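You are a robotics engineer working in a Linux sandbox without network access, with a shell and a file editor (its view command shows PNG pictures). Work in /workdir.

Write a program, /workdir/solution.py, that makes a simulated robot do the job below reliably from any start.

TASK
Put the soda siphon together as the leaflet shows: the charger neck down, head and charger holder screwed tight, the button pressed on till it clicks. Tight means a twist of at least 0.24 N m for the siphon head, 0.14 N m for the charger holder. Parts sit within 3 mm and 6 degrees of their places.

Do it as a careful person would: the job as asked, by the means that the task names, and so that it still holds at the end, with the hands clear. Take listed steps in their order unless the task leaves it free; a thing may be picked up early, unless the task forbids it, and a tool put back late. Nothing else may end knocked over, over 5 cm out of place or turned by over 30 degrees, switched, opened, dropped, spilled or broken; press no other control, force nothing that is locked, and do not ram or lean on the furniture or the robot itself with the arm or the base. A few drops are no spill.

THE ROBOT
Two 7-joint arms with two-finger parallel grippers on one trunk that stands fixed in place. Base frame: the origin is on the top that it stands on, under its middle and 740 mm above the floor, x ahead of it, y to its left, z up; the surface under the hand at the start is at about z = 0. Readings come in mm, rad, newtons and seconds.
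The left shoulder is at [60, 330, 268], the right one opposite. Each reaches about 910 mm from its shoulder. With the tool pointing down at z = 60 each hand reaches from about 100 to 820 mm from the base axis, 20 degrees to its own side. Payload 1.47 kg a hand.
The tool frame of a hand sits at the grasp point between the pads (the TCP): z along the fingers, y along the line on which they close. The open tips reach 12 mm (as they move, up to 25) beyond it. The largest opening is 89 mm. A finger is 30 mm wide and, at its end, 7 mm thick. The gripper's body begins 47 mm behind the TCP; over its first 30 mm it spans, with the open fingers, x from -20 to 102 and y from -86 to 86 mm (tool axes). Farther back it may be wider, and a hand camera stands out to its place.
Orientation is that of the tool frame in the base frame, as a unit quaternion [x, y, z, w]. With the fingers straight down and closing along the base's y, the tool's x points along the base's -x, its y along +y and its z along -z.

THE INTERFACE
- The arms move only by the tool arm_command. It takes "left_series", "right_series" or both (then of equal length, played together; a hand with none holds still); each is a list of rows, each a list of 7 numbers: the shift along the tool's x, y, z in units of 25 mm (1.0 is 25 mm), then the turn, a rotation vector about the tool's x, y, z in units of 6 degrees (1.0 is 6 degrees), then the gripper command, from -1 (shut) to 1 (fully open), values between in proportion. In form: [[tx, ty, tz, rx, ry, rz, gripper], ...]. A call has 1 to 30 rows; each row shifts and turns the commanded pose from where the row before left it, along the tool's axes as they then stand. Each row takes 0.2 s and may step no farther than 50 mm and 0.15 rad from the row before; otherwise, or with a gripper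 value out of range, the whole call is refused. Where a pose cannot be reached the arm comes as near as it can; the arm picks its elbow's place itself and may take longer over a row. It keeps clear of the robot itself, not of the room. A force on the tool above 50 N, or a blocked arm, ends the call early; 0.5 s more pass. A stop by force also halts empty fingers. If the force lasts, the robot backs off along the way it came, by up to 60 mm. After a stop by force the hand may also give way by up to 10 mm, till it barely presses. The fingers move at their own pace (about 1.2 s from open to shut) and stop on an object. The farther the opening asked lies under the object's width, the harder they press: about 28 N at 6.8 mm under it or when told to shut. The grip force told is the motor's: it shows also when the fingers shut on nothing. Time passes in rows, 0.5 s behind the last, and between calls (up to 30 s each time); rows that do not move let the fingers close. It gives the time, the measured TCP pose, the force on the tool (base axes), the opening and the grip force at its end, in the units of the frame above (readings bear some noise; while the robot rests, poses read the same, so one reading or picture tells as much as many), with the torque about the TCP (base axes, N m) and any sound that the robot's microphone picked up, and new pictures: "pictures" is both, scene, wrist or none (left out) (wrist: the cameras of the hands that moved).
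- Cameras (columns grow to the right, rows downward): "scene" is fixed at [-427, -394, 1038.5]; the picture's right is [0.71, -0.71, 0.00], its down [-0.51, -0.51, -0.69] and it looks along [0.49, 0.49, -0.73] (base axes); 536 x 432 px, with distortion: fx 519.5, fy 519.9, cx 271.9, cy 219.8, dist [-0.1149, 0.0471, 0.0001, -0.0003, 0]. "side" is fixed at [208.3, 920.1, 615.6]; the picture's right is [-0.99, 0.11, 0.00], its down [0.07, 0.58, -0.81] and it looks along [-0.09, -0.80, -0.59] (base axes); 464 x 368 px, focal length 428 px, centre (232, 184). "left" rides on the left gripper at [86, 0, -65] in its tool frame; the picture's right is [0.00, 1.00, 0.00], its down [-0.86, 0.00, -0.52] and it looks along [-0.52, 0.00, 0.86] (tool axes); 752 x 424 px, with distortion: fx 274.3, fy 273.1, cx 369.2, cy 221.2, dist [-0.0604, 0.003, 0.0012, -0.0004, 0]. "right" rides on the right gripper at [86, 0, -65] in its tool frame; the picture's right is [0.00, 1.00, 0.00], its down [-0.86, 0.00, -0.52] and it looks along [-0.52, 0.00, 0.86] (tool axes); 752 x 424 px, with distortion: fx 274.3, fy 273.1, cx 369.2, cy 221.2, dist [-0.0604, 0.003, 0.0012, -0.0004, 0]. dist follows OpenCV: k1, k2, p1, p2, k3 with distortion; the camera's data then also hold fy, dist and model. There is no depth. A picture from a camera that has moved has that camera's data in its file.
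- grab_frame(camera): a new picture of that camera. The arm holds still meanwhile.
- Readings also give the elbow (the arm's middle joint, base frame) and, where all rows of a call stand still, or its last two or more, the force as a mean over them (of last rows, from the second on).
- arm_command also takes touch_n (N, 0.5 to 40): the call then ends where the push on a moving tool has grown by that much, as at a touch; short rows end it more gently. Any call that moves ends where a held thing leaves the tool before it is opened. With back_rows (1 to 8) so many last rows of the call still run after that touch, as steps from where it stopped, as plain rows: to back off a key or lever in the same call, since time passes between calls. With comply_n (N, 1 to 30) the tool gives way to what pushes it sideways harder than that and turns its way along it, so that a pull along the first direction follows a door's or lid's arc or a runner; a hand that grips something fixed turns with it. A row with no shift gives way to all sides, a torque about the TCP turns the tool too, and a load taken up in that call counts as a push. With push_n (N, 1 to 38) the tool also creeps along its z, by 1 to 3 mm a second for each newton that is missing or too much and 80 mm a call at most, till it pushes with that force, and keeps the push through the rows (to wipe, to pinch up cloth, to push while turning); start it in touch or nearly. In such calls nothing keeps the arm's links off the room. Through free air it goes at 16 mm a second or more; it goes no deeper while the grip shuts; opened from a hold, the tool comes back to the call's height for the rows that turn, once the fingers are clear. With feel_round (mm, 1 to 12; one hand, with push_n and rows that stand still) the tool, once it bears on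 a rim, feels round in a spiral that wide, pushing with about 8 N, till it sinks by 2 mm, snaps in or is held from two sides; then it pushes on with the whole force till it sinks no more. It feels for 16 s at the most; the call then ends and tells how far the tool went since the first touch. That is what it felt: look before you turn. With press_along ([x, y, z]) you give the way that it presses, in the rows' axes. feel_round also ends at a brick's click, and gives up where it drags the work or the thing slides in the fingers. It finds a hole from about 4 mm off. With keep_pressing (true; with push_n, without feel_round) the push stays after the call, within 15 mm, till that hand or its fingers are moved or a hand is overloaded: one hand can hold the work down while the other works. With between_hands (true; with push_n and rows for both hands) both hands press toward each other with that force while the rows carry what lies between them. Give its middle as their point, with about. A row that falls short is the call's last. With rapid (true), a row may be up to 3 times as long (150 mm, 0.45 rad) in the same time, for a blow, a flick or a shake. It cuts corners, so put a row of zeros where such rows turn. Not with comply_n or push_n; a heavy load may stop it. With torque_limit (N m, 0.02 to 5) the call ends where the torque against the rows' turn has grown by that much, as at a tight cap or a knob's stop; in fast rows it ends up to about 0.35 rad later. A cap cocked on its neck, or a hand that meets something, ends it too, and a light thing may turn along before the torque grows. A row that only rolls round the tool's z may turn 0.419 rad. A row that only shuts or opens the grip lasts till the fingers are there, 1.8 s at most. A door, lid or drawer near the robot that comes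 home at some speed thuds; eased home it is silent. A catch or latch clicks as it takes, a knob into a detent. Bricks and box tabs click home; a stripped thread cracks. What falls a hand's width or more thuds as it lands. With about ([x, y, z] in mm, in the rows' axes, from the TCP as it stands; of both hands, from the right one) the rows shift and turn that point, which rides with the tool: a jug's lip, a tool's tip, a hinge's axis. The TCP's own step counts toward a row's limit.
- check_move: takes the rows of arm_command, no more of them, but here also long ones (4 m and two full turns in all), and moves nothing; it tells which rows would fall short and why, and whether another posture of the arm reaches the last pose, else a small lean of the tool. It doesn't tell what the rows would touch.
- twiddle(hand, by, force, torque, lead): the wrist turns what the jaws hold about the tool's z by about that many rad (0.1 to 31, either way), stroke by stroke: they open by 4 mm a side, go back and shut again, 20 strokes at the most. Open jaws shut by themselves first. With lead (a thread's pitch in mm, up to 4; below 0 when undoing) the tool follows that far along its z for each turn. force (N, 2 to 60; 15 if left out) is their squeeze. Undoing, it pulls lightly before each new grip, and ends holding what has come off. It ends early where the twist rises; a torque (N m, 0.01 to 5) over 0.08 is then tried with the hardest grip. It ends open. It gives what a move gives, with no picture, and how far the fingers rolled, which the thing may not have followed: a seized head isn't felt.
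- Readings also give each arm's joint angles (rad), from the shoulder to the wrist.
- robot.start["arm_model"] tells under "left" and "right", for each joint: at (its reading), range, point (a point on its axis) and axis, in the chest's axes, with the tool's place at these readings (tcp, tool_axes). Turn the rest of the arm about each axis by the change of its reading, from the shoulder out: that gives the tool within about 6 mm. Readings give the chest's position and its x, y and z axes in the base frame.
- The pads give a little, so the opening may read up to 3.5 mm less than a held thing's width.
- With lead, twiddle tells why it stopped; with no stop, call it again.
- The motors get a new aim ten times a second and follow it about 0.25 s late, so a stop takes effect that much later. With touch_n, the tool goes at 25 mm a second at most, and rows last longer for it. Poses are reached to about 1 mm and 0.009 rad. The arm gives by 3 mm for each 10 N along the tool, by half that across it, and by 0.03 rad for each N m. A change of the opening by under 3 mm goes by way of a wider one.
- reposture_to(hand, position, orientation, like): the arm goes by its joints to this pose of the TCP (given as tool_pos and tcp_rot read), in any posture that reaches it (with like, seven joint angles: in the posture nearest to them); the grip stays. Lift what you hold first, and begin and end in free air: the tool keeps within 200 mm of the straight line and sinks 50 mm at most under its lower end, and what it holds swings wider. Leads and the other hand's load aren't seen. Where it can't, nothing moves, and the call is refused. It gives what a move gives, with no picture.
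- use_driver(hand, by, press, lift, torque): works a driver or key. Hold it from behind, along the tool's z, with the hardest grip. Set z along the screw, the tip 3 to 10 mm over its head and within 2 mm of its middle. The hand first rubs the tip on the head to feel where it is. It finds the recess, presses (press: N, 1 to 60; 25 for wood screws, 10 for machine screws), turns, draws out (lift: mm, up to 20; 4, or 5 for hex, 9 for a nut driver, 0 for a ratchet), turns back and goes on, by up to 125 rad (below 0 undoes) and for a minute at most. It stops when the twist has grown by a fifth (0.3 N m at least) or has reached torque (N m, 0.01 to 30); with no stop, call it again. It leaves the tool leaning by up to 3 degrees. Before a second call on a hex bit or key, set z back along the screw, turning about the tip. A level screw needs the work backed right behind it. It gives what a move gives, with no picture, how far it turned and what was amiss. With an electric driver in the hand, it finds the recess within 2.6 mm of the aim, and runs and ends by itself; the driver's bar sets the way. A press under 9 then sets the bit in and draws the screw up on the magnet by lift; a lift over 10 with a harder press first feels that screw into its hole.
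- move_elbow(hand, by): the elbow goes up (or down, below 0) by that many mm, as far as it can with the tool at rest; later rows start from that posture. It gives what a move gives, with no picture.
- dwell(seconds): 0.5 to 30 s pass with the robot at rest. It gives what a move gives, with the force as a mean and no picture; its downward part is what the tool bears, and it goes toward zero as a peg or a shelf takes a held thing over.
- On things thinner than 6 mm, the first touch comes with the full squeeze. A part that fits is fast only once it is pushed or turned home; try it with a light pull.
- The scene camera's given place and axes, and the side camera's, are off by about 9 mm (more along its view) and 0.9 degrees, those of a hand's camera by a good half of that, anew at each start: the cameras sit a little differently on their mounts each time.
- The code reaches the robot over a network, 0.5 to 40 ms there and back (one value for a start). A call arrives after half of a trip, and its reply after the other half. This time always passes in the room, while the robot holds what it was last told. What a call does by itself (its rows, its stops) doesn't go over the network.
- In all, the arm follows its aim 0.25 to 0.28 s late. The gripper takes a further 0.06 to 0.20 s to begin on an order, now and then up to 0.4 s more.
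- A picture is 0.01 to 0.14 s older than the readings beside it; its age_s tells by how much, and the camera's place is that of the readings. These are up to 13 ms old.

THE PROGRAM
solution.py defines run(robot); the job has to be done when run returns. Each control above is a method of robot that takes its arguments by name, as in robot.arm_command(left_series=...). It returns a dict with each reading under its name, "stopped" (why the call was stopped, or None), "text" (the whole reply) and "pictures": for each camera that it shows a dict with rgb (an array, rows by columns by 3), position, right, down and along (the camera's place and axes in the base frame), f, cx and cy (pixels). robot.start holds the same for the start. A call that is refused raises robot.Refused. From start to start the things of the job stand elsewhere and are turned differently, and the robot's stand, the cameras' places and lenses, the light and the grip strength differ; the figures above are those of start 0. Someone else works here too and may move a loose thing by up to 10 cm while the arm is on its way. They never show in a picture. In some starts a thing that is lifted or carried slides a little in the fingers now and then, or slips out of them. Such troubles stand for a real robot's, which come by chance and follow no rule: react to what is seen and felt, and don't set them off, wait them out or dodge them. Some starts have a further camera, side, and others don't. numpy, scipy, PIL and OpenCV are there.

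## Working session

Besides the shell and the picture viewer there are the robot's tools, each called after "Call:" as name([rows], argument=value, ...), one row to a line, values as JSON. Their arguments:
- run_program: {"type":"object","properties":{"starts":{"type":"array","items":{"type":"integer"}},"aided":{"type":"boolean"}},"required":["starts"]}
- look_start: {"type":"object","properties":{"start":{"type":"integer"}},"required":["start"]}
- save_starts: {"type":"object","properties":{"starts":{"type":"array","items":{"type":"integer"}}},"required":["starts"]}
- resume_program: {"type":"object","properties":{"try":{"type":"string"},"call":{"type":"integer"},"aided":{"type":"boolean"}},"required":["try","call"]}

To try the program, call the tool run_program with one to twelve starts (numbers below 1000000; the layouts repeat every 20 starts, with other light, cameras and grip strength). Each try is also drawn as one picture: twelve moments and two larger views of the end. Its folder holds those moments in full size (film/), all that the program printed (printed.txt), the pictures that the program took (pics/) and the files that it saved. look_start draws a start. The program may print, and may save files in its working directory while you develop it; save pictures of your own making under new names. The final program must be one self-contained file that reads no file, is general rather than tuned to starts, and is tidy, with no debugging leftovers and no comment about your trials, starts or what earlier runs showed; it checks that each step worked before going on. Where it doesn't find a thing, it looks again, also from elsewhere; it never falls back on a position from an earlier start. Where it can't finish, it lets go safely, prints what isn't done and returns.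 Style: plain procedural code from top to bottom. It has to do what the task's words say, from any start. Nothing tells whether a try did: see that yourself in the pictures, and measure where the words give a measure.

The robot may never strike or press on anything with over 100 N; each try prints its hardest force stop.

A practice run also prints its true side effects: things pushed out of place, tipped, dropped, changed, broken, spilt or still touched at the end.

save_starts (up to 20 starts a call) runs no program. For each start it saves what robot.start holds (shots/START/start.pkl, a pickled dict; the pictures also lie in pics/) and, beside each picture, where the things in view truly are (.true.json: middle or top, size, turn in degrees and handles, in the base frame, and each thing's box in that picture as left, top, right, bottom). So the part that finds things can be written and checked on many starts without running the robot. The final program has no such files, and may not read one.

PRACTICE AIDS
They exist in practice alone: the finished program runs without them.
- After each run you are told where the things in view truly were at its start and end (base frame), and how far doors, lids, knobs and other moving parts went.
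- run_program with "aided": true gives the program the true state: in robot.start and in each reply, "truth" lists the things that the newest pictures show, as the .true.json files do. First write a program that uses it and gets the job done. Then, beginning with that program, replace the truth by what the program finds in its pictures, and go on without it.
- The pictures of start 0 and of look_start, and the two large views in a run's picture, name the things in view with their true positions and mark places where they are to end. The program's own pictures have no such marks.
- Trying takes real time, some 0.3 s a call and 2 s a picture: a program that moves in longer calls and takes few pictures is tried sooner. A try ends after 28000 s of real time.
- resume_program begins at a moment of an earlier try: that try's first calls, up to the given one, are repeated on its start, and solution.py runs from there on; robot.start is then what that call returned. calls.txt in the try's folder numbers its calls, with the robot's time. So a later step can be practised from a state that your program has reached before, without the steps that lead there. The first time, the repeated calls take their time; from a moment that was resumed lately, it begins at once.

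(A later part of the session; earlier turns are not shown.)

```bash
cd /workdir && cat dev/p7_survey.py dev/p8_plan.py
```

```text
# ---------------------------------------------------------------- looking round

def sight_of(view, points):
    """How well a view shows each point, from 0 to 1."""
    way = points - camera_of(view)[0]
    far = np.linalg.norm(way, axis=1)
    seen = project(view, points)[1] & (robot_depth(view, way / far[:, None]) > far)
    return seen * np.minimum((480 / far) ** 2, 1)


def high_postures(hand, count):
    """Postures, by chance, from which the hand looks down on the table from over all things on it."""
    joints = state['dice'].uniform([-2.0, -0.9, 0, 1.2, -0.45, -0.45, -2.8], [2.5, 0.2, 0, 2.5, 0.45, 0.45, 2.8], (30 * count, 7))
    joints[:, 5] += math.pi - joints[:, 3] - joints[:, 1]
    places, rots = tool_poses(hand, joints)
    chosen = np.flatnonzero((places[:, 2] > 340) & (places[:, 2] < 420) & (rots[:, 2, :] @ [-0.52, 0, 0.86] < -0.72))[:3 * count]
    chosen = chosen[clearance(hand, joints[chosen], WIDEST) > 26][:count]
    return [(joints[i], (places[i], rots[i])) for i in chosen]


def survey(count, near=None):
    """Take so many pictures with the free hands that the table, or its part near a spot, is seen well in several."""
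    points = table_cells(35, 20).reshape(-1, 3) + UP * 20
    if near is None:
        points = points[wall_distance(points) > (200 if state['keep above'] else 0)]
    else:
        points = points[np.argsort(np.linalg.norm(points - near, axis=1))[:110]]
    points = points[room_distance(points) > 15]
    free = [hand for hand in HANDS if state['load'][hand] is None]
    for hand in HANDS if near is None else free:
        park(hand)
    options = [(hand, joints, sight_of(planned_view(hand, joints, tool), points))
               for hand in free for joints, tool in high_postures(hand, 120)]
    wanted, chosen = np.ones(len(points)), []
    for _ in range(min(count, len(options))):
        spent = [hand for hand in HANDS if sum(other == hand for other, _ in chosen) >= 0.6 * count + 0.5]
        gains = [(0.2 if hand in spent else 1.0) * (wanted @ sight) for hand, _, sight in options]
        hand, joints, sight = options.pop(int(np.argmax(gains)))
        wanted *= 1 - 0.55 * sight
        chosen.append((hand, joints))
    views = []
    for hand in free:
        for joints in sorted((joints for other, joints in chosen if other == hand), key=lambda joints: joints[0]):
            if travel(hand, joints):
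                views.append(take_view(hand))
        park(hand)
    return views


def take_stock(start_views):
    """Find the table, how the hand cameras sit, and the things. Till then the arms stay over all of them."""
    find_table(start_views)
    state['keep above'] = LEAFLET_SIZE[2] + 10
    views = [view for view in start_views if view['name'] in HANDS]
    for count in (12, 8, 8):
        views += survey(count)
        spots = calibrate(views[-20:])
        if 'leaflet' not in world and (pose := find_leaflet(views, spots)):
            world['leaflet'] = pose
        if 'leaflet' in world:
            find_standing([name for name in (*MARKS, 'riser tube') if name not in world], views)
        if len(world) == len(SHAPES):
            state['keep above'] = 0.0
            return
    raise Stuck('not found: ' + ', '.join(name for name in SHAPES if name not in world))


def search(name):
    """Look for a thing that has gone: round where it was last, then all over the table."""
    spot, views = state['last seen'][name], []
    for count, near, reach, least in ((5, spot, 260, SHOWS), (12, None, 2000, SHOWS), (10, None, 2000, SHOWS - 0.07)):
        views += survey(count, near)
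        find_part(name, views, spot, reach, least)
        if name in world:
            return
    raise Stuck(f'the {name} is nowhere to be seen')


def look_at(hand, name):
    """Take a close picture of a thing and note how it stands. Returns the picture, and the move from how it stood to that."""
    view, before = take_view(hand), world[name]
    pose, match = fit_pose(name, [view], before, doubts_of(name, before, 4.0))
    log_fit('look', name, pose, match)  #DEV
    if match > SHOWS - 0.06 * (tilt_of(before[1]) > 0.2):
        world[name] = pose
    else:
        state['last seen'][name] = world.pop(name)[0]
        find_part(name, [view], before[0], 130, SHOWS + 0.1)
    if name not in world or np.linalg.norm(middle_of(name, world[name]) - middle_of(name, before)) > 8 or match < SHOWS - 0.06:
        raise Trouble(f'the {name} is not where it was')
    return view, compose(pose, invert(before))


def right_way_round(name, view, pose):
    """The button's ends differ only by the dark bore in its foot. Returns its pose, turned over if the view shows the other end."""
    facing = unit(camera_of(view)[0] - middle_of(name, pose)) @ pose[1][:, 2]
    if name != 'button' or abs(facing) < 0.34:
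        return pose
    rings = np.array([[radius * heading(angle) + UP * (14.4 if facing > 0 else 1) for angle in np.arange(12) * math.pi / 6]
                      for radius in (1.2, 2.8, 7.3)])
    light = sample(view['rgb'].sum(-1, dtype=np.float32), project(view, pose[0] + rings @ pose[1].T)[0])
    state['bore'] = facing, light[:2].min() / np.median(light[2])  #DEV
    has_bore = light[:2].min() < (0.35 if view['held'] else 0.75) * np.median(light[2])
    return pose if has_bore == (facing < 0) else moved(name, pose, np.concatenate([np.zeros(3), math.pi * pose[1][:, 0]]))


def check_rest(name, view):
    """A fallen part that was found from afar may turn out, from close by, to rest in another way."""
    pose = world[name]
    spot = (pose[0] + STREAK[name][3] * pose[1][:, 2]) * [1, 1, 0]
    rivals = fit_fallen(name, [view], spot, math.atan2(pose[1][1, 2], pose[1][0, 2])) + [fit_standing(name, [view], spot, 3.0)]
    rivals = [rival for rival, match in rivals if match > SHOWS and rival[1][:, 2] @ pose[1][:, 2] < 0.95]
    best = max(rivals, key=lambda rival: evidence_for(name, [view], rival), default=pose)
    log('  rest', name, evidence_for(name, [view], pose), evidence_for(name, [view], best), tilt_of(pose[1]), tilt_of(best[1]))  #DEV
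    clearly_better = evidence_for(name, [view], best) > 1.06 * evidence_for(name, [view], pose) + 1.5
    world[name] = right_way_round(name, view, best if clearly_better else pose)
    if world[name][1][:, 2] @ pose[1][:, 2] < 0.95:
        raise Trouble(f'the {name} does not lie as it seemed to')


def fit_widely(name, views, guess, doubts, wider):
    """Fit a part close to a guess, or so many times farther off if it clearly matches better there."""
    close, far = [fit_pose(name, views, guess, np.array(doubts) * np.reshape(scale, (-1, 1))) for scale in (1.0, wider)]
    return far if far[1] > close[1] + 0.06 else close


def measure_load(view):
    """Find how the held part sits between the fingers: it may have slid along the pads, or swung on them."""
    hand, (name, grip), (place, rot) = view['name'], view['held'], view['tool']
    pose = compose(view['tool'], grip)
    swing = 0.04 * rot[:, 1]
    doubts = [[*(2.0 * rot[:, 0]), 0, 0, 0], [*(2.0 * rot[:, 2]), 0, 0, 0], [*(0.8 * rot[:, 1]), 0, 0, 0],
              [*np.cross(swing, middle_of(name, pose) - place - 18 * rot[:, 2]), *swing], [0, 0, 0, *(0.05 * pose[1][:, 2])]]
    count = 4 + has_spout(name)
    pose, match = fit_widely(name, [view], pose, doubts[:count], [3.0, 3.0, 1.0, 3.0, 2.0][:count])
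    if name in state['last seen']:
        pose = right_way_round(name, view, pose)
    log_load(name, compose(view['tool'], grip), pose, match, rot)  #DEV
    if match > 0.25:
        state['load'][hand] = name, compose(invert(view['tool']), pose)


# ---------------------------------------------------------------- the parts' measures, and plans for handling them

ORDER = ('level tube', 'riser tube', 'gasket', 'head', 'button', 'charger', 'holder')

# how near to a part's foot the fingers may come, and its width there
GRASP = {'bottle': (124, 35), 'level tube': (32, 32), 'riser tube': (124, 12), 'gasket': (1, 31),
         'head': (50, 26), 'button': (3, 19), 'charger': (30, 18), 'holder': (38, 36)}
PLAY = 19.0   # by so much the fingers open wider than a part

# in the bottle's frame: where a part's foot comes to rest, its height at the first touch, and how much higher it may be let go
SEAT = {'level tube': ((0, 0, 108), 140, 14), 'riser tube': ((0, 0, 29), 149, 10), 'gasket': ((0, 0, 152), 165, 5),
        'head': ((0, 0, 137.2), 165, 4), 'button': ((41, 0, 174), 183, 2), 'charger': ((0, 0, 174), 198, 6),
        'holder': ((0, 0, 186), 238, 6)}

# height of a screwed part's foot when tight, and of the finger tips over it; the twist that it is given, and the least that will do
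THREAD = {'head': (128, 47.5, 0.40, 0.29), 'holder': (174, 38, 0.25, 0.18)}
PITCH = 3.0
SPOUT_ROOM = 1.1             # the angle that the spout keeps from the hand that holds the bottle
LOOKING_ROLLS = (0.0, 1.5)   # the spout may be hidden in one picture from above, but not in two that are rolled like this

YAWS = np.arange(18) * math.pi / 9
GOOD = 20.0        # the rating of a way that needs no better one


def gripping(name, yaw, lean, shy):
    """The tool on an upright part, in the part's frame.

    A leaning hand takes it near the pads' lower corner. A shy one reaches only just past the part's middle."""
    height, width = GRASP[name]
    rot, aside = tool_down(yaw, lean), np.clip(25 * lean, -10, 10)
    back = min((15 + abs(aside)) * math.cos(lean) - 8, 0.35 * (HEIGHT[name] - height) / max(abs(math.tan(lean)), 0.01))
    tips = UP * (height + (15 - abs(aside)) * abs(math.sin(lean))) - shy * math.copysign(back, lean) * heading(yaw)
    return tips - rot @ [aside, 0, tip_reach(width)], rot


def pad_corners(tips, rot):
    return tips[..., None, :] + np.array([[-15, 0, 0], [15, 0, 0], [-15, 0, -30], [15, 0, -30]]) @ rot.T


def pinch(name, rot, floor):
    """Where a tool with these axes best takes a part, however it lies, with its pads no nearer to the part's foot than floor.

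    Both pads are to bear on the part, opposite each other. Returns the tool's pose and the part's width there, or None."""
    pose = world[name]
    middle = middle_of(name, pose)
    skin = (skin_of(name, pose) - middle) @ rot
    corner = skin.min(0) * [1, 0, 1] - [27, 0, 27]
    cells = np.round((skin - corner)[:, ::2] / 1.5).astype(int)
    flanks = np.full((2, *cells.max(0) + 19), -99, np.float32)
    for flank, side in zip(flanks, (-1, 1)):
        np.maximum.at(flank, tuple(cells.T), side * skin[:, 1])
    pads = np.lib.stride_tricks.sliding_window_view(flanks, (21, 21), (1, 2))
    spots = np.argwhere(np.ones(pads.shape[1:3]))
    tips = corner + [15, 0, 30] + 1.5 * np.insert(spots, 1, 0, axis=1)
    corners = pad_corners(middle + tips @ rot.T, rot)
    allowed = ((corners[..., 2] > 1.5) & ((corners - pose[0]) @ pose[1][:, 2] > floor)).all(1)
    if not allowed.any():
        return None
    pads, tips = pads[:, spots[allowed, 0], spots[allowed, 1]], tips[allowed]
    reaches = pads.max((2, 3))
    inset = np.minimum(10 - np.abs(np.arange(-10, 11)), 3) / 3
    bearing = ((pads > np.maximum(reaches[..., None, None] - 0.6, -90)).all(0) * np.outer(inset, inset)).sum((1, 2))
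    best = np.argmax(1.5 * np.minimum(bearing, 20) - 0.2 * np.linalg.norm(tips - [0, 0, 12], axis=1))
    width = float(reaches[:, best].sum())
    if bearing[best] < 3 or width > WIDEST - 12:
        return None
    return (middle + rot @ (tips[best] + [0, (reaches[1, best] - reaches[0, best]) / 2, -tip_reach(width)]), rot), width


def lean_in(grip):
    """The lean that the hand has when the part in it is upright; above 0 the camera is on the lower side."""
    return math.atan2(-grip[1][0, 2], -grip[1][2, 2])


def fit_to_seat(name, grip, width):
    """Whether a part that is held like this can be put on its seat."""
    corners = (pad_corners(UP * tip_reach(width), np.eye(3)) - grip[0]) @ grip[1][:, 2]
    return abs(grip[1][1, 2]) < 0.1 and -1.65 < lean_in(grip) < 1.35 and corners.min() > GRASP[name][0] - 5


def grips_on(name, lean, manner):
    """Groups of tool poses that take a part firmly or shyly for its seat, or else anyhow; each with the part's width."""
    pose, anyhow = world[name], manner == 'anyhow'
    if tilt_of(pose[1]) < 0.1 and not anyhow:
        return [([compose(pose, gripping(name, yaw, lean, manner == 'shyly')) for yaw in YAWS], GRASP[name][1])]
    if manner == 'shyly':
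        return []
    yaws = math.atan2(pose[1][1, 2], pose[1][0, 2]) + np.arange(4) * math.pi / 2 if abs(pose[1][2, 2]) < 0.98 else YAWS
    rots = [rot for rot in (tool_down(yaw, lean) for yaw in yaws) if anyhow or rot[:, 2] @ pose[1][:, 2] < 0.1]
    grips = filter(None, (pinch(name, rot, -999 if anyhow else GRASP[name][0] - 1) for rot in rots))
    return [([tool], width) for tool, width in grips if anyhow or fit_to_seat(name, compose(invert(tool), pose), width)]


def lifts_clear(name, offsets):
    """Whether a part touches nothing when it is taken from its place by way of these offsets."""
    balls = load_balls(name, world[name])
    along = np.vstack([np.linspace(a, b, 5) for a, b in zip(offsets, offsets[1:])])
    skip = (name, 'bottle' if world[name][0][2] > 20 else 'rack' if name == 'riser tube' else name)
    gaps = (room_distance(balls[:, :3] + along[:, None], skip) - balls[:, 3]).min(1)
    return gaps.min() > min(gaps[-1] - 1, 3)


def grasp_paths(name, tools):
    """Paths from hovering to gripping: from above, or sidelong to a part that stands under something."""
    above = np.outer((130 if name == 'riser tube' and tilt_of(world[name][1]) < 0.1 else 70, 42, 0), UP)
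    paths = [[shifted(tool, by) for by in above] for tool in tools] if lifts_clear(name, above) else []
    for tool in tools if abs(tools[0][1][2, 2]) < 0.98 else ():
        back = -unit(tool[1][:, 2] * [1, 1, 0])
        sidelong = [80 * back + 45 * UP, 50 * back + 6 * UP, 4 * UP, 0 * UP]
        if not lifts_clear(name, above) and lifts_clear(name, sidelong):
            paths.append([shifted(tool, by) for by in sidelong])
    return paths


def seat_of(name):
    """Where a part's foot is to rest, and the height from which on it may touch. The bottle's seat is its site on the table."""
    if name == 'bottle':
        return state['site'], 4.0
    return compose(world['bottle'], standing(*SEAT[name][0]))[0], SEAT[name][1]


def plan_placing(name, hand, grip, waits=(0.0, 0.5, 1.0)):
    """The way of a held part to its seat: by a spot from which the camera sees past it to the seat, then straight down."""
    foot, touch = seat_of(name)
    camera, angle = np.array([86.0, 0.0, -65.0]), 0.3 - 0.2 * lean_in(grip)
    paths = []
    for yaw in YAWS:
        seated = compose(standing(*foot, yaw), invert(grip))
        over, rot = shifted(seated, UP * (touch + 25 - foot[2])), seated[1]
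        ray = rot @ [-math.sin(angle), 0.0, math.cos(angle)]
        far = max((over[0] + rot @ camera - UP * touch)[2] / -ray[2], 125.0)
        paths.append([(foot * [1, 1, 0] + UP * touch - far * ray - rot @ camera, rot), over, seated])
    for wait in waits:
        way = best_way(hand, paths, GRASP[name][1] + PLAY, ('bottle',) * (name != 'bottle'),
                       waiting_posture(other_hand(hand), wait), (name, grip))
        if way:
            return way
    return None


def laying(name, grip, width):
    """The hand's lean, and its height, at which a held part best comes to stand or lie on the table; and how far amiss that is."""
    options = []
    for lean in np.arange(-0.95, 0.46, 0.05):
        rot = tool_down(0.0, lean)
        pose = compose((np.zeros(3), rot), grip)
        height = -skin_of(name, pose)[:, 2].min()
        fall = max(1.5 - height - pad_corners(rot[:, 2] * tip_reach(width), rot)[:, 2].min(), 0)
        tilt = tilt_of(pose[1])
        amiss = 0.2 + abs(tilt - RESTS[name][0][0]) if tilt > 0.3 or name in ('riser tube', 'charger') else 4 * tilt
        options.append((amiss + 0.04 * fall + 0.05 * abs(lean), lean, height + fall))
    return min(options)


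def plan_grasp(name, manner='firmly', waits=(0.0, 0.5, 1.0)):
    """The way to take a part, with the hand as upright as may be, such that it can be put on its seat, or else laid down better."""
    best, grips = None, {}
    price = 12 if tilt_of(world[name][1]) < 0.1 else 0
    for wait in waits:
        for leans in ((0.0,), (0.25, -0.25), (0.5, -0.5), (0.8, -0.8), (1.05, -1.05)):
            for lean in leans:
                grips[lean] = grips.get(lean) or grips_on(name, lean, manner)
                for tools, width in grips[lean]:
                    paths = grasp_paths(name, tools)
                    for hand in HANDS:
                        way = best_way(hand, paths, min(width + PLAY, WIDEST), (name,), waiting_posture(other_hand(hand), wait))
                        if way and (best is None or way['rating'] - price * abs(lean) > best['rating']):
                            rating = min(way['rating'], onward_rating(name, way, width, manner == 'anyhow')) - price * abs(lean)
                            best = best_of([best, rating > -40 and dict(way, rating=rating, part=width)])
            if best and price and best['rating'] > GOOD - price * abs(leans[0]) - 4:
                return best
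        if best and best['rating'] > 6:
            break
    return best


def onward_rating(name, way, width, anyhow):
    """How well a part that was taken this way can be brought on. A hand that lies flat at the seat sees and aims less well."""
    grip = compose(invert(way['path'][-1]), world[name])
    if anyhow:
        amiss = laying(name, grip, width)[0]
        end_to_end = abs(grip[1][1, 2]) > 0.5
        return GOOD + 10 - 25 * amiss - 18 * end_to_end if amiss < 0.9 else -99
    pose = world.pop(name)
    onward = plan_placing(name, way['hand'], grip, (0.0,))
    world[name] = pose
    return onward['rating'] + 5 - 12 * max(abs(lean_in(grip)) - 1.05, 0) if onward else -99


def plan_fetching(name):
    """The way to take a part. One that seems out of reach is to be looked for again."""
    way = plan_grasp(name)
    if way is None or way['rating'] < 4:
        way = best_of([way, plan_grasp(name, 'shyly')]) or plan_grasp(name, 'anyhow')
    if way is None:
        state['last seen'][name] = world.pop(name)[0] * [1, 1, 0]
    return way


def free_sites(count, skip=()):
    """Free spots on the table, those that both arms reach best first, and not too close to each other."""
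    spots = table_cells(20, 90).reshape(-1, 3)
    room = np.minimum(room_distance(spots + UP * 30, skip), room_distance(spots + UP * 200, skip) - 20)
    room = np.minimum(room, wall_distance(spots) - 60)
    worth = np.minimum(room, 130) - 0.3 * np.linalg.norm(spots - [260, 0, 0], axis=1) - 1e3 * (room < 55)
    sites = []
    for spot in spots[np.argsort(-worth)[:300]]:
        if all(np.linalg.norm(spot - site) > 60 for site in sites):
            sites.append(spot)
    return sites[:count]


def plan_laying(hand):
    """The way to put the held part down on a free spot, if possible such that it can then be taken for its seat."""
    name, grip = state['load'][hand]
    _, lean, height = laying(name, grip, opening_of(hand))
    ways = []
    for site in free_sites(4):
        for yaw in YAWS[::2]:
            rot = tool_down(yaw, lean)
            tool = site - middle_of(name, compose((np.zeros(3), rot), grip)) * [1, 1, 0] + UP * height, rot
            path = [shifted(tool, UP * up) for up in (70, 14, 0)]
            ways.append(best_way(hand, [path], min(opening_of(hand) + PLAY, WIDEST), (), waiting_posture(other_hand(hand), 0.0), (name, grip)))
    ways = sorted(filter(None, ways), key=lambda way: -min(way['rating'], GOOD))
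    for way in ways[:12] if 'bottle' in world else ():
        place, rot = compose(way['path'][-1], grip)
        lying = resting(name, middle_of(name, (place, rot)), *RESTS[name][0], math.atan2(rot[1, 2], rot[0, 2]))
        world[name] = lying if tilt_of(rot) > 0.3 else standing(*place[:2], 0.0, yaw_of(rot))
        onward = plan_grasp(name, waits=(0.0,))
        del world[name]
        if onward and onward['rating'] > 8:
            return way
    return ways[0] if ways else None


def plan_looking():
    """The way for a free hand to two spots from which its camera looks down on the siphon."""
    top = world['bottle'][0] + UP * max([140] + [place[2] + HEIGHT[name] for name, (place, _) in stack.items()])
    rots = [[tool_down(yaw - roll, lean) for roll in LOOKING_ROLLS] for yaw in YAWS for lean in (0.0, -0.4)]
    paths = [[(top - rot @ [20, 0, 85], rot) for rot in pair] for pair in rots]
    return best_of(best_way(hand, paths, 60.0, (), waiting_posture(other_hand(hand), 0.0)) for hand in HANDS if not state['load'][hand])


def turning_pose(name, yaw, foot_height):
    """The tool straight on a part that is being screwed on."""
    return world['bottle'][0] + UP * (foot_height + THREAD[name][1] + tip_reach(GRASP[name][1])), tool_down(yaw)


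def plan_turning(name, hand):
    """The way to screw a part on from above, in strokes as long as there is room for."""
    best = None
    for stroke in (5.4, 3.6, 1.8):
        paths = [[turning_pose(name, yaw - angle, stack[name][0][2] + 55) for angle in LOOKING_ROLLS]
                 + [turning_pose(name, yaw - angle, THREAD[name][0] + 8) for angle in np.arange(0, stroke + 0.1, 0.9)] for yaw in YAWS]
        way = best_way(hand, paths, GRASP[name][1] + PLAY, ('bottle',), waiting_posture(other_hand(hand), 0.0))
        best = best_of([best, way and dict(way, stroke=stroke, rating=way['rating'] - 2 * (5.4 - stroke))])
        if best and best['rating'] > GOOD - 5:
            break
    return best


def plan_hold(hand, beside, spout=None):
    """The way for a hand to hold the bottle from the side, away from the spout if its direction is given."""
    paths = []
    for yaw in np.arange(24) * math.pi / 12:
        if spout is None or math.cos(spout - 0.35 - (yaw + math.pi)) < math.cos(SPOUT_ROOM + 0.35):
            paths += [[(world['bottle'][0] + UP * (92 + up) - (8 + back) * heading(yaw), tool_down(yaw, math.pi / 2 - 0.4))
                       for back, up in ((90, 40), (45, 8), (0, 0))]]
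    parts = dict(stack)
    stack.clear()
    way = best_way(hand, paths, WIDEST, ('bottle',), beside)
    stack.update(parts)
    return way and dict(way, beside=None)


def plan_screwing(name):
    """The way to screw a part on with that hand which best leaves the other one room to hold the bottle."""
    ways = []
    for hand in HANDS:
        way = plan_turning(name, hand)
        if way:
            hold = plan_hold(other_hand(hand), way['postures'][2])
            ways.append(dict(way, hold=hold, rating=min(way['rating'], hold['rating'] + 5) if hold else way['rating'] - 30))
    return best_of(ways)


def site_rating(site, to_beat):
    """Go through the rest of the job in thought with the bottle at a site; returns the rating of its hardest step."""
    things, parts, rating = dict(world), dict(stack), np.inf
    world['bottle'] = site, world['bottle'][1]
    for name in ORDER:
        if name in world and tilt_of(world[name][1]) < 0.1:
            way = plan_grasp(name, waits=(0.0,))
            rating = min(rating, way['rating'] if way else 0.0)
            state.setdefault('site log', []).append((name, way and (way['hand'], round(way['rating']))))  #DEV
        world.pop(name, None)
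        stack.setdefault(name, standing(*SEAT[name][0]))
        if name in THREAD and name not in state['tight']:
            way = plan_screwing(name)
            rating = min(rating, way['rating'] if way else -50.0)
            state['site log'].append(way and (way['hand'], round(way['rating'])))  #DEV
        if rating <= to_beat:
            break
    stack.clear()
    stack.update(parts)
    world.update(things)
    return rating


def choose_site():
    """Leave the bottle where it is if the job can be done there; otherwise find it a better site."""
    state['site log'] = []  #DEV
    state['site'], rating = None, site_rating(world['bottle'][0], -np.inf) + 6
    for site in free_sites(5, ('bottle',)):
        if rating > GOOD - 4:
            break
        if (better := site_rating(site, rating)) > rating:
            state['site'], rating = site, better
    log('site', state['site'], rating, state['site log'][:9])  #DEV
```

```bash
cd /workdir && awk '/ASKEW holder/{f=1} f' runs/031_start36/printed.txt | grep -v '^$' | grep -v "  call " | cut -c1-170 | head -150
```

```text
[544] ASKEW holder 5
[552]   lowered holder short 0.6 aside [ 0.92 -0.58] [ 0.6  0.2 -0.2] 
[556]   look bottle [ 256.9  -189.74   -0.  ] 0.68 off truth [-1.1   0.26 -0.  ] true tilt 0 head off truth [-0.85  1.1   0.  ] yaw -0 true tilt 0
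[556]   seated holder [ 257.01 -189.87  186.89] 0.78 off truth [-0.99  0.13  0.89] true tilt 0 
The holder is in place.
[556] plan_screwing holder left rating 27 [ 2.16  0.93 -1.67  1.42  0.94  1.74  2.4 ] tool z [ 0.  0. -1.]
[572]   above bottle [ 257.57 -191.34   -0.  ] 0.63 off truth [-0.43 -1.34 -0.  ] true tilt 0 head off truth [-0.19 -0.5  -0.  ] yaw -0 true tilt 0
[572]   seated holder [ 257.93 -191.06  188.59] 0.73 off truth [-0.07 -1.06  2.59] true tilt 0 
[590]   shut on holder 35.6 23.9 [0.  0.2 0.3]
[594]   turned 3.60 of 3.60 z 251.4 [-0.7  2.2 11.8] T 0.0
[602]   shut on holder 36.1 24.2 [-0.8  1.  -0.3]
[606]   turned 3.59 of 3.60 z 249.8 [0.6 1.5 9.8] T 0.02
[615]   shut on holder 36.0 24.3 [-0.8  0.7 -0.4]
[620]   turned 3.60 of 3.60 z 247.7 [-1.1  1.8 10.4] T 0.0
[627]   shut on holder 36.2 23.9 [-0.3  0.5  0.6]
[632]   turned 3.60 of 3.60 z 246.6 [0.3 1.8 9.4] T 0.03
[640]   shut on holder 35.3 23.7 [-0.5  0.1  0.8]
[645]   turned 3.60 of 3.60 z 245.0 [-0.3  0.6  9.2] T 0.0
[654]   shut on holder 35.4 24.0 [0.5 0.2 0.3]
[659]   turned 3.59 of 3.60 z 244.6 [ 2.1  0.6 10.1] T 0.03
[667]   shut on holder 35.4 24.2 [1.1 0.3 0.5]
[672]   turned 3.60 of 3.60 z 241.7 [-0.3 -1.2 10.6] T 0.01
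[680]   shut on holder 35.4 24.3 [0.7 0.5 0.7]
[685]   turned 1.52 of 3.60 z 240.7 [0.1 0.8 0.6] T -0.05
[697]   above bottle [ 262.42 -198.5     0.  ] 0.63 off truth [-0.58 -0.5   0.  ] true tilt 0 head off truth [-1.33 -0.54  0.  ] yaw 1 true tilt 0
[697]   seated holder [ 262.99 -198.42  176.73] 0.72 off truth [-0.01 -0.42  2.73] true tilt 0 
[712]   shut on holder 35.5 24.2 [1.  0.2 0.8]
[717]   turned 1.87 of 3.60 z 241.7 [0.2 0.3 2.5] T -0.03
[732]   above bottle [ 262.98 -201.66    0.  ] 0.64 off truth [-1.02 -0.66  0.  ] true tilt 0 head off truth [-0.65 -0.74  0.  ] yaw -0 true tilt 0
[732]   seated holder [ 263.27 -201.45  177.24] 0.67 off truth [-0.73 -0.45  3.24] true tilt 0 
[747]   shut on holder 35.4 23.8 [0.4 0.1 0.3]
[750]   turned 0.73 of 3.60 z 243.1 [-0.6  0.1  0.1] T 0.03
[757]   shut on holder 35.9 24.0 [ 1.  -0.6  0.9]
[759]   turned 0.55 of 3.60 z 242.4 [0.1 0.8 0.3] T 0.0
[772]   above bottle [ 264.33 -206.28    0.  ] 0.67 off truth [-0.67 -0.28  0.  ] true tilt 0 head off truth [-0.69 -0.22  0.  ] yaw 0 true tilt 0
[772]   seated holder [ 264.37 -206.29  176.54] 0.70 off truth [-0.63 -0.29  2.54] true tilt 0 
The holder binds; turning it back.
[790]   shut on holder 35.8 24.5 [-0.6  0.4  0.8]
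[795]   turned 2.68 of -3.60 z 241.2 [ 0.8  0.3 10.1] T -0.12
[804]   shut on holder 35.9 24.2 [-0.4  0.5 -0.3]
[808]   turned 2.69 of -3.60 z 239.8 [-0.3 -1.5 11.9] T -0.09
[813]   shut on holder 35.4 23.7 [ 0.4 -0.1  0.5]
[816]   turned 0.60 of 3.60 z 243.7 [0.8 1.  0.7] T -0.04
[828]   above bottle [ 266.   -211.03    0.  ] 0.66 off truth [-1.   -1.03  0.  ] true tilt 0 head off truth [-0.67 -0.98  0.  ] yaw 0 true tilt 0
[828]   seated holder [ 266.2  -210.94  176.92] 0.68 off truth [-0.8  -0.94  2.92] true tilt 0 
Trouble: the holder does not screw down.
[838] ^
[839] plan_screwing holder left rating 27 [ 1.57  0.39 -0.47  1.38  0.18  1.41  2.84] tool z [ 0.  0. -1.]
[850]   above bottle [ 266.52 -210.98    0.  ] 0.64 off truth [-0.48 -0.98  0.  ] true tilt 0 head off truth [-0.15 -0.93  0.  ] yaw 1 true tilt 0
[850]   seated holder [ 266.76 -210.87  177.25] 0.65 off truth [-0.24 -0.87  3.25] true tilt 0 
[864]   shut on holder 35.2 23.8 [ 0.9 -0.7  0.4]
[867]   turned 0.51 of 3.60 z 243.6 [-0.2 -0.3  1.4] T 0.0
[874]   shut on holder 35.3 24.1 [0.1 0.1 0.4]
[876]   turned 0.54 of 3.60 z 243.3 [-0.9  0.8  0.4] T -0.03
[890]   above bottle [ 267.55 -213.59    0.  ] 0.65 off truth [-0.45 -0.59  0.  ] true tilt 0 head off truth [-0.02 -0.67  0.  ] yaw -1 true tilt 0
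[890]   seated holder [ 267.7  -213.58  177.27] 0.69 off truth [-0.3  -0.58  3.27] true tilt 0 
The holder binds; turning it back.
[906]   shut on holder 35.5 24.1 [ 0.9 -0.8 -0.4]
[910]   turned 2.69 of -3.60 z 243.3 [ 0.6 -2.1 10.5] T -0.09
[919]   shut on holder 35.8 24.1 [ 1.3 -0.2 -0.3]
[924]   turned 2.69 of -3.60 z 244.4 [-0.8  0.2 11.5] T -0.1
[929]   shut on holder 35.5 23.9 [-0.3  1.  -0.1]
[931]   turned 0.57 of 3.60 z 244.3 [-0.1  1.5  0.2] T -0.03
[938]   shut on holder 35.7 24.0 [ 0.5 -0.3 -0.6]
[940]   turned 0.66 of 3.60 z 242.8 [0.8 0.  1.7] T 0.02
[952]   above bottle [ 268.28 -221.17    0.  ] 0.67 off truth [-0.72 -1.17  0.  ] true tilt 0 head off truth [-0.25 -0.61  0.  ] yaw -0 true tilt 0
[952]   seated holder [ 268.33 -221.13  176.74] 0.69 off truth [-0.67 -1.13  2.74] true tilt 0 
The holder binds; turning it back.
[970]   shut on holder 35.8 24.0 [-0.5  0.3  0.4]
[974]   turned 2.69 of -3.60 z 238.3 [-0.4 -0.8  9.4] T -0.08
[982]   shut on holder 35.2 23.7 [ 0.8 -0.1 -0.1]
[986]   turned 2.68 of -3.60 z 243.7 [-0.8 -1.1 11.9] T -0.12
[992]   shut on holder 35.2 24.1 [-0.9  0.   1. ]
[995]   turned 0.52 of 3.60 z 243.0 [0.2 0.9 0.1] T -0.02
[1002]   shut on holder 35.4 23.7 [ 0.8 -0.2  0.6]
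[1005]   turned 1.06 of 3.60 z 242.9 [-0.5  1.2  0.9] T -0.05
[1018]   above bottle [ 269.94 -227.17    0.  ] 0.65 off truth [-1.06 -1.17  0.  ] true tilt 0 head off truth [-0.68 -0.97  0.  ] yaw -1 true tilt 0
[1018]   seated holder [ 270.2  -227.06  176.95] 0.64 off truth [-0.8  -1.06  2.95] true tilt 0 
The holder binds; turning it back.
[1035]   shut on holder 35.3 24.1 [ 0.1 -0.3  0.2]
[1040]   turned 2.69 of -3.60 z 243.0 [-0.1 -0.5 11.5] T -0.12
[1048]   shut on holder 35.6 23.9 [ 0.4 -0.6 -1.3]
[1053]   turned 2.69 of -3.60 z 242.6 [ 0.5  0.7 11.5] T -0.12
[1058]   shut on holder 35.8 23.7 [1.3 0.4 0.1]
[1060]   turned 0.57 of 3.60 z 242.7 [ 0.5 -0.7  0.9] T 0.05
[1068]   shut on holder 35.4 23.9 [0.4 0.1 0.4]
[1071]   turned 0.64 of 3.60 z 243.2 [1.1 0.2 0.5] T -0.01
[1083]   above bottle [ 270.39 -235.94    0.  ] 0.70 off truth [-0.61 -0.94  0.  ] true tilt 0 head off truth [-1.13 -0.45 -0.  ] yaw -1 true tilt 0
[1083]   seated holder [ 270.46 -235.97  176.44] 0.66 off truth [-0.54 -0.97  2.44] true tilt 0 
[1097]   shut on holder 35.7 23.7 [ 0.9 -0.7 -0.2]
[1099]   turned 1.81 of 1.81 z 241.7 [-0.3 -0.2  0.2] T -0.02
[1112]   above bottle [ 271.26 -236.22    0.  ] 0.60 off truth [-0.74 -1.22  0.  ] true tilt 0 head off truth [-0.42 -0.87  0.  ] yaw 1 true tilt 0
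[1112]   seated holder [ 271.6  -235.87  176.88] 0.68 off truth [-0.4  -0.87  2.88] true tilt 0 
[1124] plan_hold right right rating 22 [-0.04  0.48 -0.13  1.95  0.38  1.86  0.21] tool z [-0.8   0.46 -0.39]
[1127] refused right [ 356.13 -285.22  132.  ] [-0.04  0.48 -0.13  1.95  0.38  1.86  0.21] it found no way there; nothing moved
[1127] plan_hold right right rating 22 [-0.23  0.28 -0.25  2.28  0.56  1.71  0.26] tool z [-0.46  0.8  -0.39]
[1136]   shut on bottle 59.8 23.9 [ 0.8  0.4 -0.2]
[1139]   above bottle [ 271.84 -236.15    0.  ] 0.65 off truth [-0.16 -1.15  0.  ] true tilt 0 head off truth [ 0.16 -0.81  0.  ] yaw 1 true tilt 0
[1139]   seated holder [ 272.13 -236.7   175.37] 0.73 off truth [ 0.13 -1.7   1.37] true tilt 0 
[1151]   shut on holder 35.7 24.0 [-0.6  0.9  0.9]
[1154]   turned 0.05 of 0.05 z 238.7 [-0.7  2.3  5.4] T 0.25
[1155]   turned 0.00 of 0.00 z 238.7 [-1.4  1.9  5.8] T 0.22
[1156]   turned 0.05 of 0.05 z 238.7 [-1.8  1.6  5.7] T 0.25
[1172]   above bottle [ 271.12 -235.98    0.  ] 0.66 off truth [-0.88 -0.98  0.  ] true tilt 0 head off truth [-0.56 -0.64  0.  ] yaw 1 true tilt 0
[1172]   seated holder [ 271.55 -235.77  177.03] 0.67 off truth [-0.45 -0.77  3.03] true tilt 0 
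The holder is screwed on with 0.24 N m.
[1184] plan_looking left rating 36 [ 1.34  0.44 -0.22  1.17  0.09  1.54 -0.96] tool z [ 0.  0. -1.]
[1195]   look bottle [ 271.87 -234.02    0.  ] 0.64 off truth [-0.13  0.98  0.  ] true tilt 0 head off truth [0.18 1.32 0.  ] yaw 1 true tilt 0
[1199]   seated button [ 231.76 -244.99  175.47] 0.73 off truth [-0.24  0.01  1.47] true tilt 0 
The siphon is assembled.
```

```bash
cd /workdir && awk '/ASKEW head/{f=1} f' runs/031_start22/printed.txt | grep -v '^$' | cut -c1-220 | head -90
```

```text
[267] ASKEW head 3
[273]   call right [227.8 183.1 214.6] F [-0.2 -0.7 -0.3] Tz -0.04 w 26.6 25.2 stopped in row 10 (right hand): the force on the tool changed by as much as was asked; the 
[273]   lowered head short 1.0 aside [0.57 0.44] [-0.2 -0.7 -0.3] 
[276]   look bottle [226.35 177.52   0.  ] 0.69 off truth [-1.65  0.52  0.  ] true tilt 0 head off truth [-1.9   0.48  0.2 ] yaw 0 true tilt 0
[276]   seated head [226.31 177.38 137.79] 0.72 off truth [-1.94  0.33  0.79] yaw 0 true tilt 0 
The head is in place.
[276] plan_screwing head right rating 20 [ 1.11  0.2   0.16  1.69 -0.03  1.25 -0.12] tool z [ 0.  0. -1.]
[292]   above bottle [227.63 176.37   0.  ] 0.66 off truth [-0.37 -0.63  0.  ] true tilt 0 head off truth [-0.62 -0.67  0.2 ] yaw -1 true tilt 0
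[292]   seated head [227.82 176.35 138.25] 0.70 off truth [-0.43 -0.69  1.25] yaw -1 true tilt 0 
[305]   shut on head 25.7 24.8 [-0.1  1.3 -0.2]
[308]   turned 1.80 of 1.80 z 213.7 [ 0.6  2.4 10.1] T 0.01
[316]   shut on head 26.4 25.1 [1.3 0.2 0.7]
[319]   turned 1.80 of 1.80 z 212.5 [-0.8  2.1 10.5] T 0.08
[327]   shut on head 26.3 25.2 [ 1.1 -0.2  0.2]
[330]   turned 1.79 of 1.80 z 211.2 [-1.7 -0.6  9.4] T 0.06
[338]   shut on head 26.4 24.8 [ 1.  -0.3  0.4]
[341]   turned 1.80 of 1.80 z 210.6 [0.2 1.6 9.1] T -0.02
[349]   shut on head 26.0 24.9 [ 0.1  0.1 -0.2]
[352]   turned 1.80 of 1.80 z 210.6 [-0.8  0.   9.8] T 0.04
[359]   shut on head 26.1 25.3 [0.  0.2 0.4]
[363]   turned 1.79 of 1.80 z 209.0 [0.5 0.8 9.6] T -0.03
[370]   shut on head 26.7 25.1 [ 0.2 -0.1  0. ]
[374]   turned 1.79 of 1.80 z 209.7 [-0.5  1.6 10.6] T 0.01
[381]   shut on head 26.1 24.6 [0.9 0.  0.6]
[384]   turned 1.79 of 1.80 z 209.1 [ 1.1  1.4 10.6] T 0.02
[392]   shut on head 26.5 24.9 [-0.9 -0.2  0.3]
[396]   turned 1.80 of 1.80 z 207.5 [0.6 2.5 9.3] T -0.07
[403]   shut on head 26.2 24.8 [0.7 1.2 0.3]
[406]   turned 1.80 of 1.80 z 207.0 [ 0.7  2.8 10.2] T 0.02
[414]   shut on head 26.1 25.3 [ 0.8 -0.2  0.3]
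[417]   turned 1.79 of 1.80 z 205.5 [-0.1  1.9 11.4] T 0.04
[422]   call right [228.4 211.6 205.3] F [ 0.5 -0.2  0.2] Tz -0.01 w 41.1 0.0  ['right hand out of reach, approached as far as the arm can: row 4 (row 4: the arm would meet the other arm; short by 0.0 mm and 0.157 rad)']
[423]   call right [228.5 211.6 205.7] F [1.  0.1 0.3] Tz -0.02 w 41.1 0.1  ['right hand out of reach, approached as far as the arm can: row 1 (row 1: the arm would meet the other arm; short by 0.0 mm and 0.105 rad)']
[424]   shut on head 25.7 24.9 [-1.  -0.1 -0.2]
[428]   call right [229.1 213.7 204.6] F [-1.2  0.3  1.1] Tz 0.0 w 25.7 24.8 stopped in row 8 (right hand): the torque grew by the amount asked; the commanded pose is  
[428]   turned 1.80 of 1.80 z 204.6 [-1.2  0.3  1.1] T 0.0
[433]   call right [229.5 213.9 205.4] F [ 0.5  0.  -0.4] Tz 0.02 w 41.2 0.1  ['right hand out of reach, approached as far as the arm can: row 4 (row 4: the arm would meet the other arm; short by 0.0 mm and 0.157 rad)']
[434]   call right [229.5 213.8 205.6] F [ 0.3 -0.4  0. ] Tz 0.0 w 41.2 0.0  ['right hand out of reach, approached as far as the arm can: row 1 (row 1: the arm would meet the other arm; short by 8.0 mm and 0.105 rad)']
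Trouble: the right hand fell short.
[434] ^
[434]   call right [229.4 213.9 205.6] F [0.1 0.7 0.1] Tz 0.01 w 41.2 0.0  ['right hand out of reach, approached as far as the arm can: row 1 (row 1: the arm would meet the other arm; short by 10.0 mm and 0.105 rad)']
While drawing back, the right hand fell short.
[434] plan_screwing head left rating 22 [-0.37 -1.29  0.57  2.66  0.55  1.7   1.98] tool z [ 0.  0. -1.]
[454]   above bottle [229.39 213.15   0.  ] 0.69 off truth [0.39 0.15 0.  ] true tilt 0 head off truth [0.04 0.02 0.  ] yaw -0 true tilt 0
[454]   seated head [229.45 213.27 128.6 ] 0.70 off truth [0.1  0.14 0.6 ] yaw -0 true tilt 0 
[468]   shut on head 25.9 25.0 [-1.   0.1 -0.4]
[471]   call left [230.7 212.2 205.6] F [-0.1  0.8  0.8] Tz -0.03 w 25.5 25.1 stopped in row 4 (left hand): the torque grew by the amount asked; the commanded pose is n 
[471]   turned 0.84 of 5.40 z 205.6 [-0.1  0.8  0.8] T -0.03
[484]   above bottle [230.57 211.85   0.  ] 0.66 off truth [ 0.57 -0.15  0.  ] true tilt 0 head off truth [0.53 0.61 0.24] yaw 1 true tilt 0
[484]   seated head [230.66 211.9  128.73] 0.67 off truth [0.61 0.65 0.73] yaw 1 true tilt 0 
[492] plan_hold right right rating 17 [-0.66 -0.71  2.21  2.8   0.32 -1.03 -2.52] tool z [ 0.46  0.8  -0.39]
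[509]   shut on bottle 59.5 24.6 [-0.5  0.2  0.6]
[512]   above bottle [230.58 212.45  -0.  ] 0.59 off truth [ 0.58  0.45 -0.  ] true tilt 0 head off truth [ 0.54  1.21 -0.  ] yaw 147 true tilt 0
[512]   seated head [230.62 212.4  128.03] 0.59 off truth [0.57 1.16 0.03] yaw 147 true tilt 0 
[521]   shut on head 26.2 25.1 [-1.2  0.3 -0.4]
[524]   turned 0.04 of 0.05 z 199.4 [-6.6  4.3 25.1] T 0.15
[525]   turned 0.05 of 0.05 z 199.4 [-6.7  5.3 24.7] T 0.22
[527]   turned 0.05 of 0.05 z 199.2 [-7.3  3.6 24.9] T 0.27
[528]   turned 0.05 of 0.05 z 199.1 [-5.   4.1 24.9] T 0.31
[530]   turned 0.04 of 0.05 z 199.1 [-5.2  5.2 25.4] T 0.31
[531]   turned 0.05 of 0.05 z 199.1 [-5.7  5.3 23.9] T 0.32
[533]   turned 0.05 of 0.05 z 199.1 [-5.2  4.7 25. ] T 0.34
[534]   turned 0.05 of 0.05 z 199.0 [-5.1  3.  23.9] T 0.42
[536]   turned 0.00 of 0.00 z 199.0 [-4.8  3.8 24.7] T 0.43
[552]   above bottle [230.35 212.19   0.  ] 0.67 off truth [0.35 0.19 0.  ] true tilt 0 head off truth [ 0.5  -0.13  0.03] yaw 0 true tilt 0
[552]   seated head [230.42 212.39 128.85] 0.70 off truth [0.57 0.06 0.85] yaw 0 true tilt 0 
The head is screwed on with 0.40 N m.
[562] plan_fetching button left rating 11 [ 1.41 -0.75  0.09  3.04 -0.24  1.27 -0.52] tool z [ 0.24  0.42 -0.88]
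[578]   look button [133.81 218.89   0.  ] 0.81 off truth [-1.19 -0.11  0.  ] true tilt 0 
[583]   shut on button 18.8 25.0 [-0.4  0.8 -0.7]
[586] plan_placing button left rating 36 [ 0.55 -0.72  0.01  2.53 -0.07  1.82 -0.14] tool z [-0.36  0.31 -0.88]
[589]   look bottle [229.28 211.7    0.  ] 0.62 off truth [-0.72 -0.3   0.  ] true tilt 0 head off truth [-0.58 -0.63  0.  ] yaw -0 true tilt 0
[589]   load button slid [-0.01  0.64  0.51] swung -0.1 0.58 off truth [-0.55 -0.35 -0.24] true tilt 0 | before off truth [ 0.05 -0.03  0.2 ] true tilt 0
[596]   call left [217.9 248.5 205.8] F [-0.4 -0.1  0.7] Tz 0.02 w 18.8 25.5 stopped in row 8 (left hand): the force on the tool changed by as much as was asked; the c ['heard: snap']
[596]   lowered button short -0.2 aside [0.39 0.06] [-0.4 -0.1  0.7] heard: snap
[599]   look bottle [229.26 212.     0.  ] 0.65 off truth [-0.74  0.    0.  ] true tilt 0 head off truth [-0.6  -0.32  0.  ] yaw -0 true tilt 0
[599]   seated button [214.67 250.27 173.51] 0.75 off truth [-0.33  0.27 -0.49] true tilt 0 
The button is in place.
[599] plan_fetching charger left rating 36 [ 0.06 -0.13 -0.    2.5  -0.    0.76 -2.38] tool z [ 0.  0. -1.]
[606]   look charger [443.49 305.84   0.  ] 0.78 off truth [-0.51  0.84  0.  ] true tilt 0 
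[611]   shut on charger 17.8 25.2 [-0.4  0.9  0.1]
[614] plan_placing charger left rating 36 [ 0.57 -0.94 -0.1   2.61 -0.08  1.47 -1.92] tool z [ 0.  0. -1.]
[616]   look bottle [229.32 212.83   0.  ] 0.76 off truth [-0.68  0.83  0.  ] true tilt 0 head off truth [-0.54  0.51  0.  ] yaw -0 true tilt 0
[616]   load charger slid [ 0.92  0.92 -0.73] swung 1.0 0.55 off truth [-0.95  1.05  0.63] true tilt 0 | before off truth [ 0.35  0.95 -0.1 ] true tilt 0
[623]   call left [229.6 212.2 228.2] F [ 0.7 -0.4  1. ] Tz 0.03 w 17.8 25.4 stopped in row 9 (left hand): the force on the tool changed by as much as was asked; the c 
[623]   lowered charger short 0.5 aside [0.08 0.01] [ 0.7 -0.4  1. ] 
[627]   look bottle [229.65 212.95   0.  ] 0.72 off truth [-0.35  0.95  0.  ] true tilt 0 head off truth [-0.2   0.63  0.  ] yaw 0 true tilt 0
[627]   seated charger [229.88 213.12 174.79] 0.58 off truth [-0.12  1.12  0.79] true tilt 0 
The charger is in place.
[627] plan_fetching holder left rating 25 [ 2.12 -0.77  0.61  2.84  0.37  1.26 -0.42] tool z [ 0.23  0.08 -0.97]
```

```bash
cd /workdir && ls runs | tail -30; ls runs/031_start22 | head -20; sed -n 1,5p runs/031_start22/calls.txt | cut -c1-300; awk '$2+0>=0' runs/031_start22/calls.txt | sed -n 195,235p | cut -c1-260
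```

```text
026_start29
026_start31
026_start33
026_start35
026_start37
026_start39
027_start21
027_start27
027_start31
027_start34
027_start35
027_start36
027_start37
027_start39
028_start37
029_start37
030_start20
030_start24
030_start25
030_start28
030_start30
030_start32
030_start37
030_start38
031_start22
031_start28
031_start30
031_start36
031_start37
031_start38
calls.txt
film
film.png
pics
printed.txt
solution.py
view001.pkl
view002.pkl
view003.pkl
view004.pkl
view005.pkl
view006.pkl
view007.pkl
view008.pkl
view009.pkl
view010.pkl
view011.pkl
view012.pkl
view013.pkl
view014.pkl
1 4.0 s reposture_to
2 6.1 s reposture_to
3 7.4 s reposture_to
4 10.2 s reposture_to
5 10.2 s grab_frame
195 308.1 s arm_command
196 308.8 s arm_command
197 310.4 s arm_command
198 311.1 s arm_command
199 311.9 s arm_command
200 313.7 s arm_command
201 314.5 s arm_command
202 315.9 s arm_command
203 317.0 s arm_command
204 319.1 s arm_command
205 319.9 s arm_command
206 321.4 s arm_command
207 322.1 s arm_command
208 322.9 s arm_command
209 324.6 s arm_command
210 325.4 s arm_command
211 326.7 s arm_command
212 327.8 s arm_command
213 330.0 s arm_command
214 330.8 s arm_command
215 332.4 s arm_command
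216 333.1 s arm_command
217 333.8 s arm_command
218 335.7 s arm_command
219 336.4 s arm_command
220 337.8 s arm_command
221 338.9 s arm_command
222 341.2 s arm_command
223 342.0 s arm_command
224 343.5 s arm_command
225 344.3 s arm_command
226 345.0 s arm_command
227 346.7 s arm_command
228 347.5 s arm_command
229 348.6 s arm_command
230 349.7 s arm_command
231 351.9 s arm_command
232 352.6 s arm_command
233 354.2 s arm_command
234 354.9 s arm_command
235 355.6 s arm_command
```

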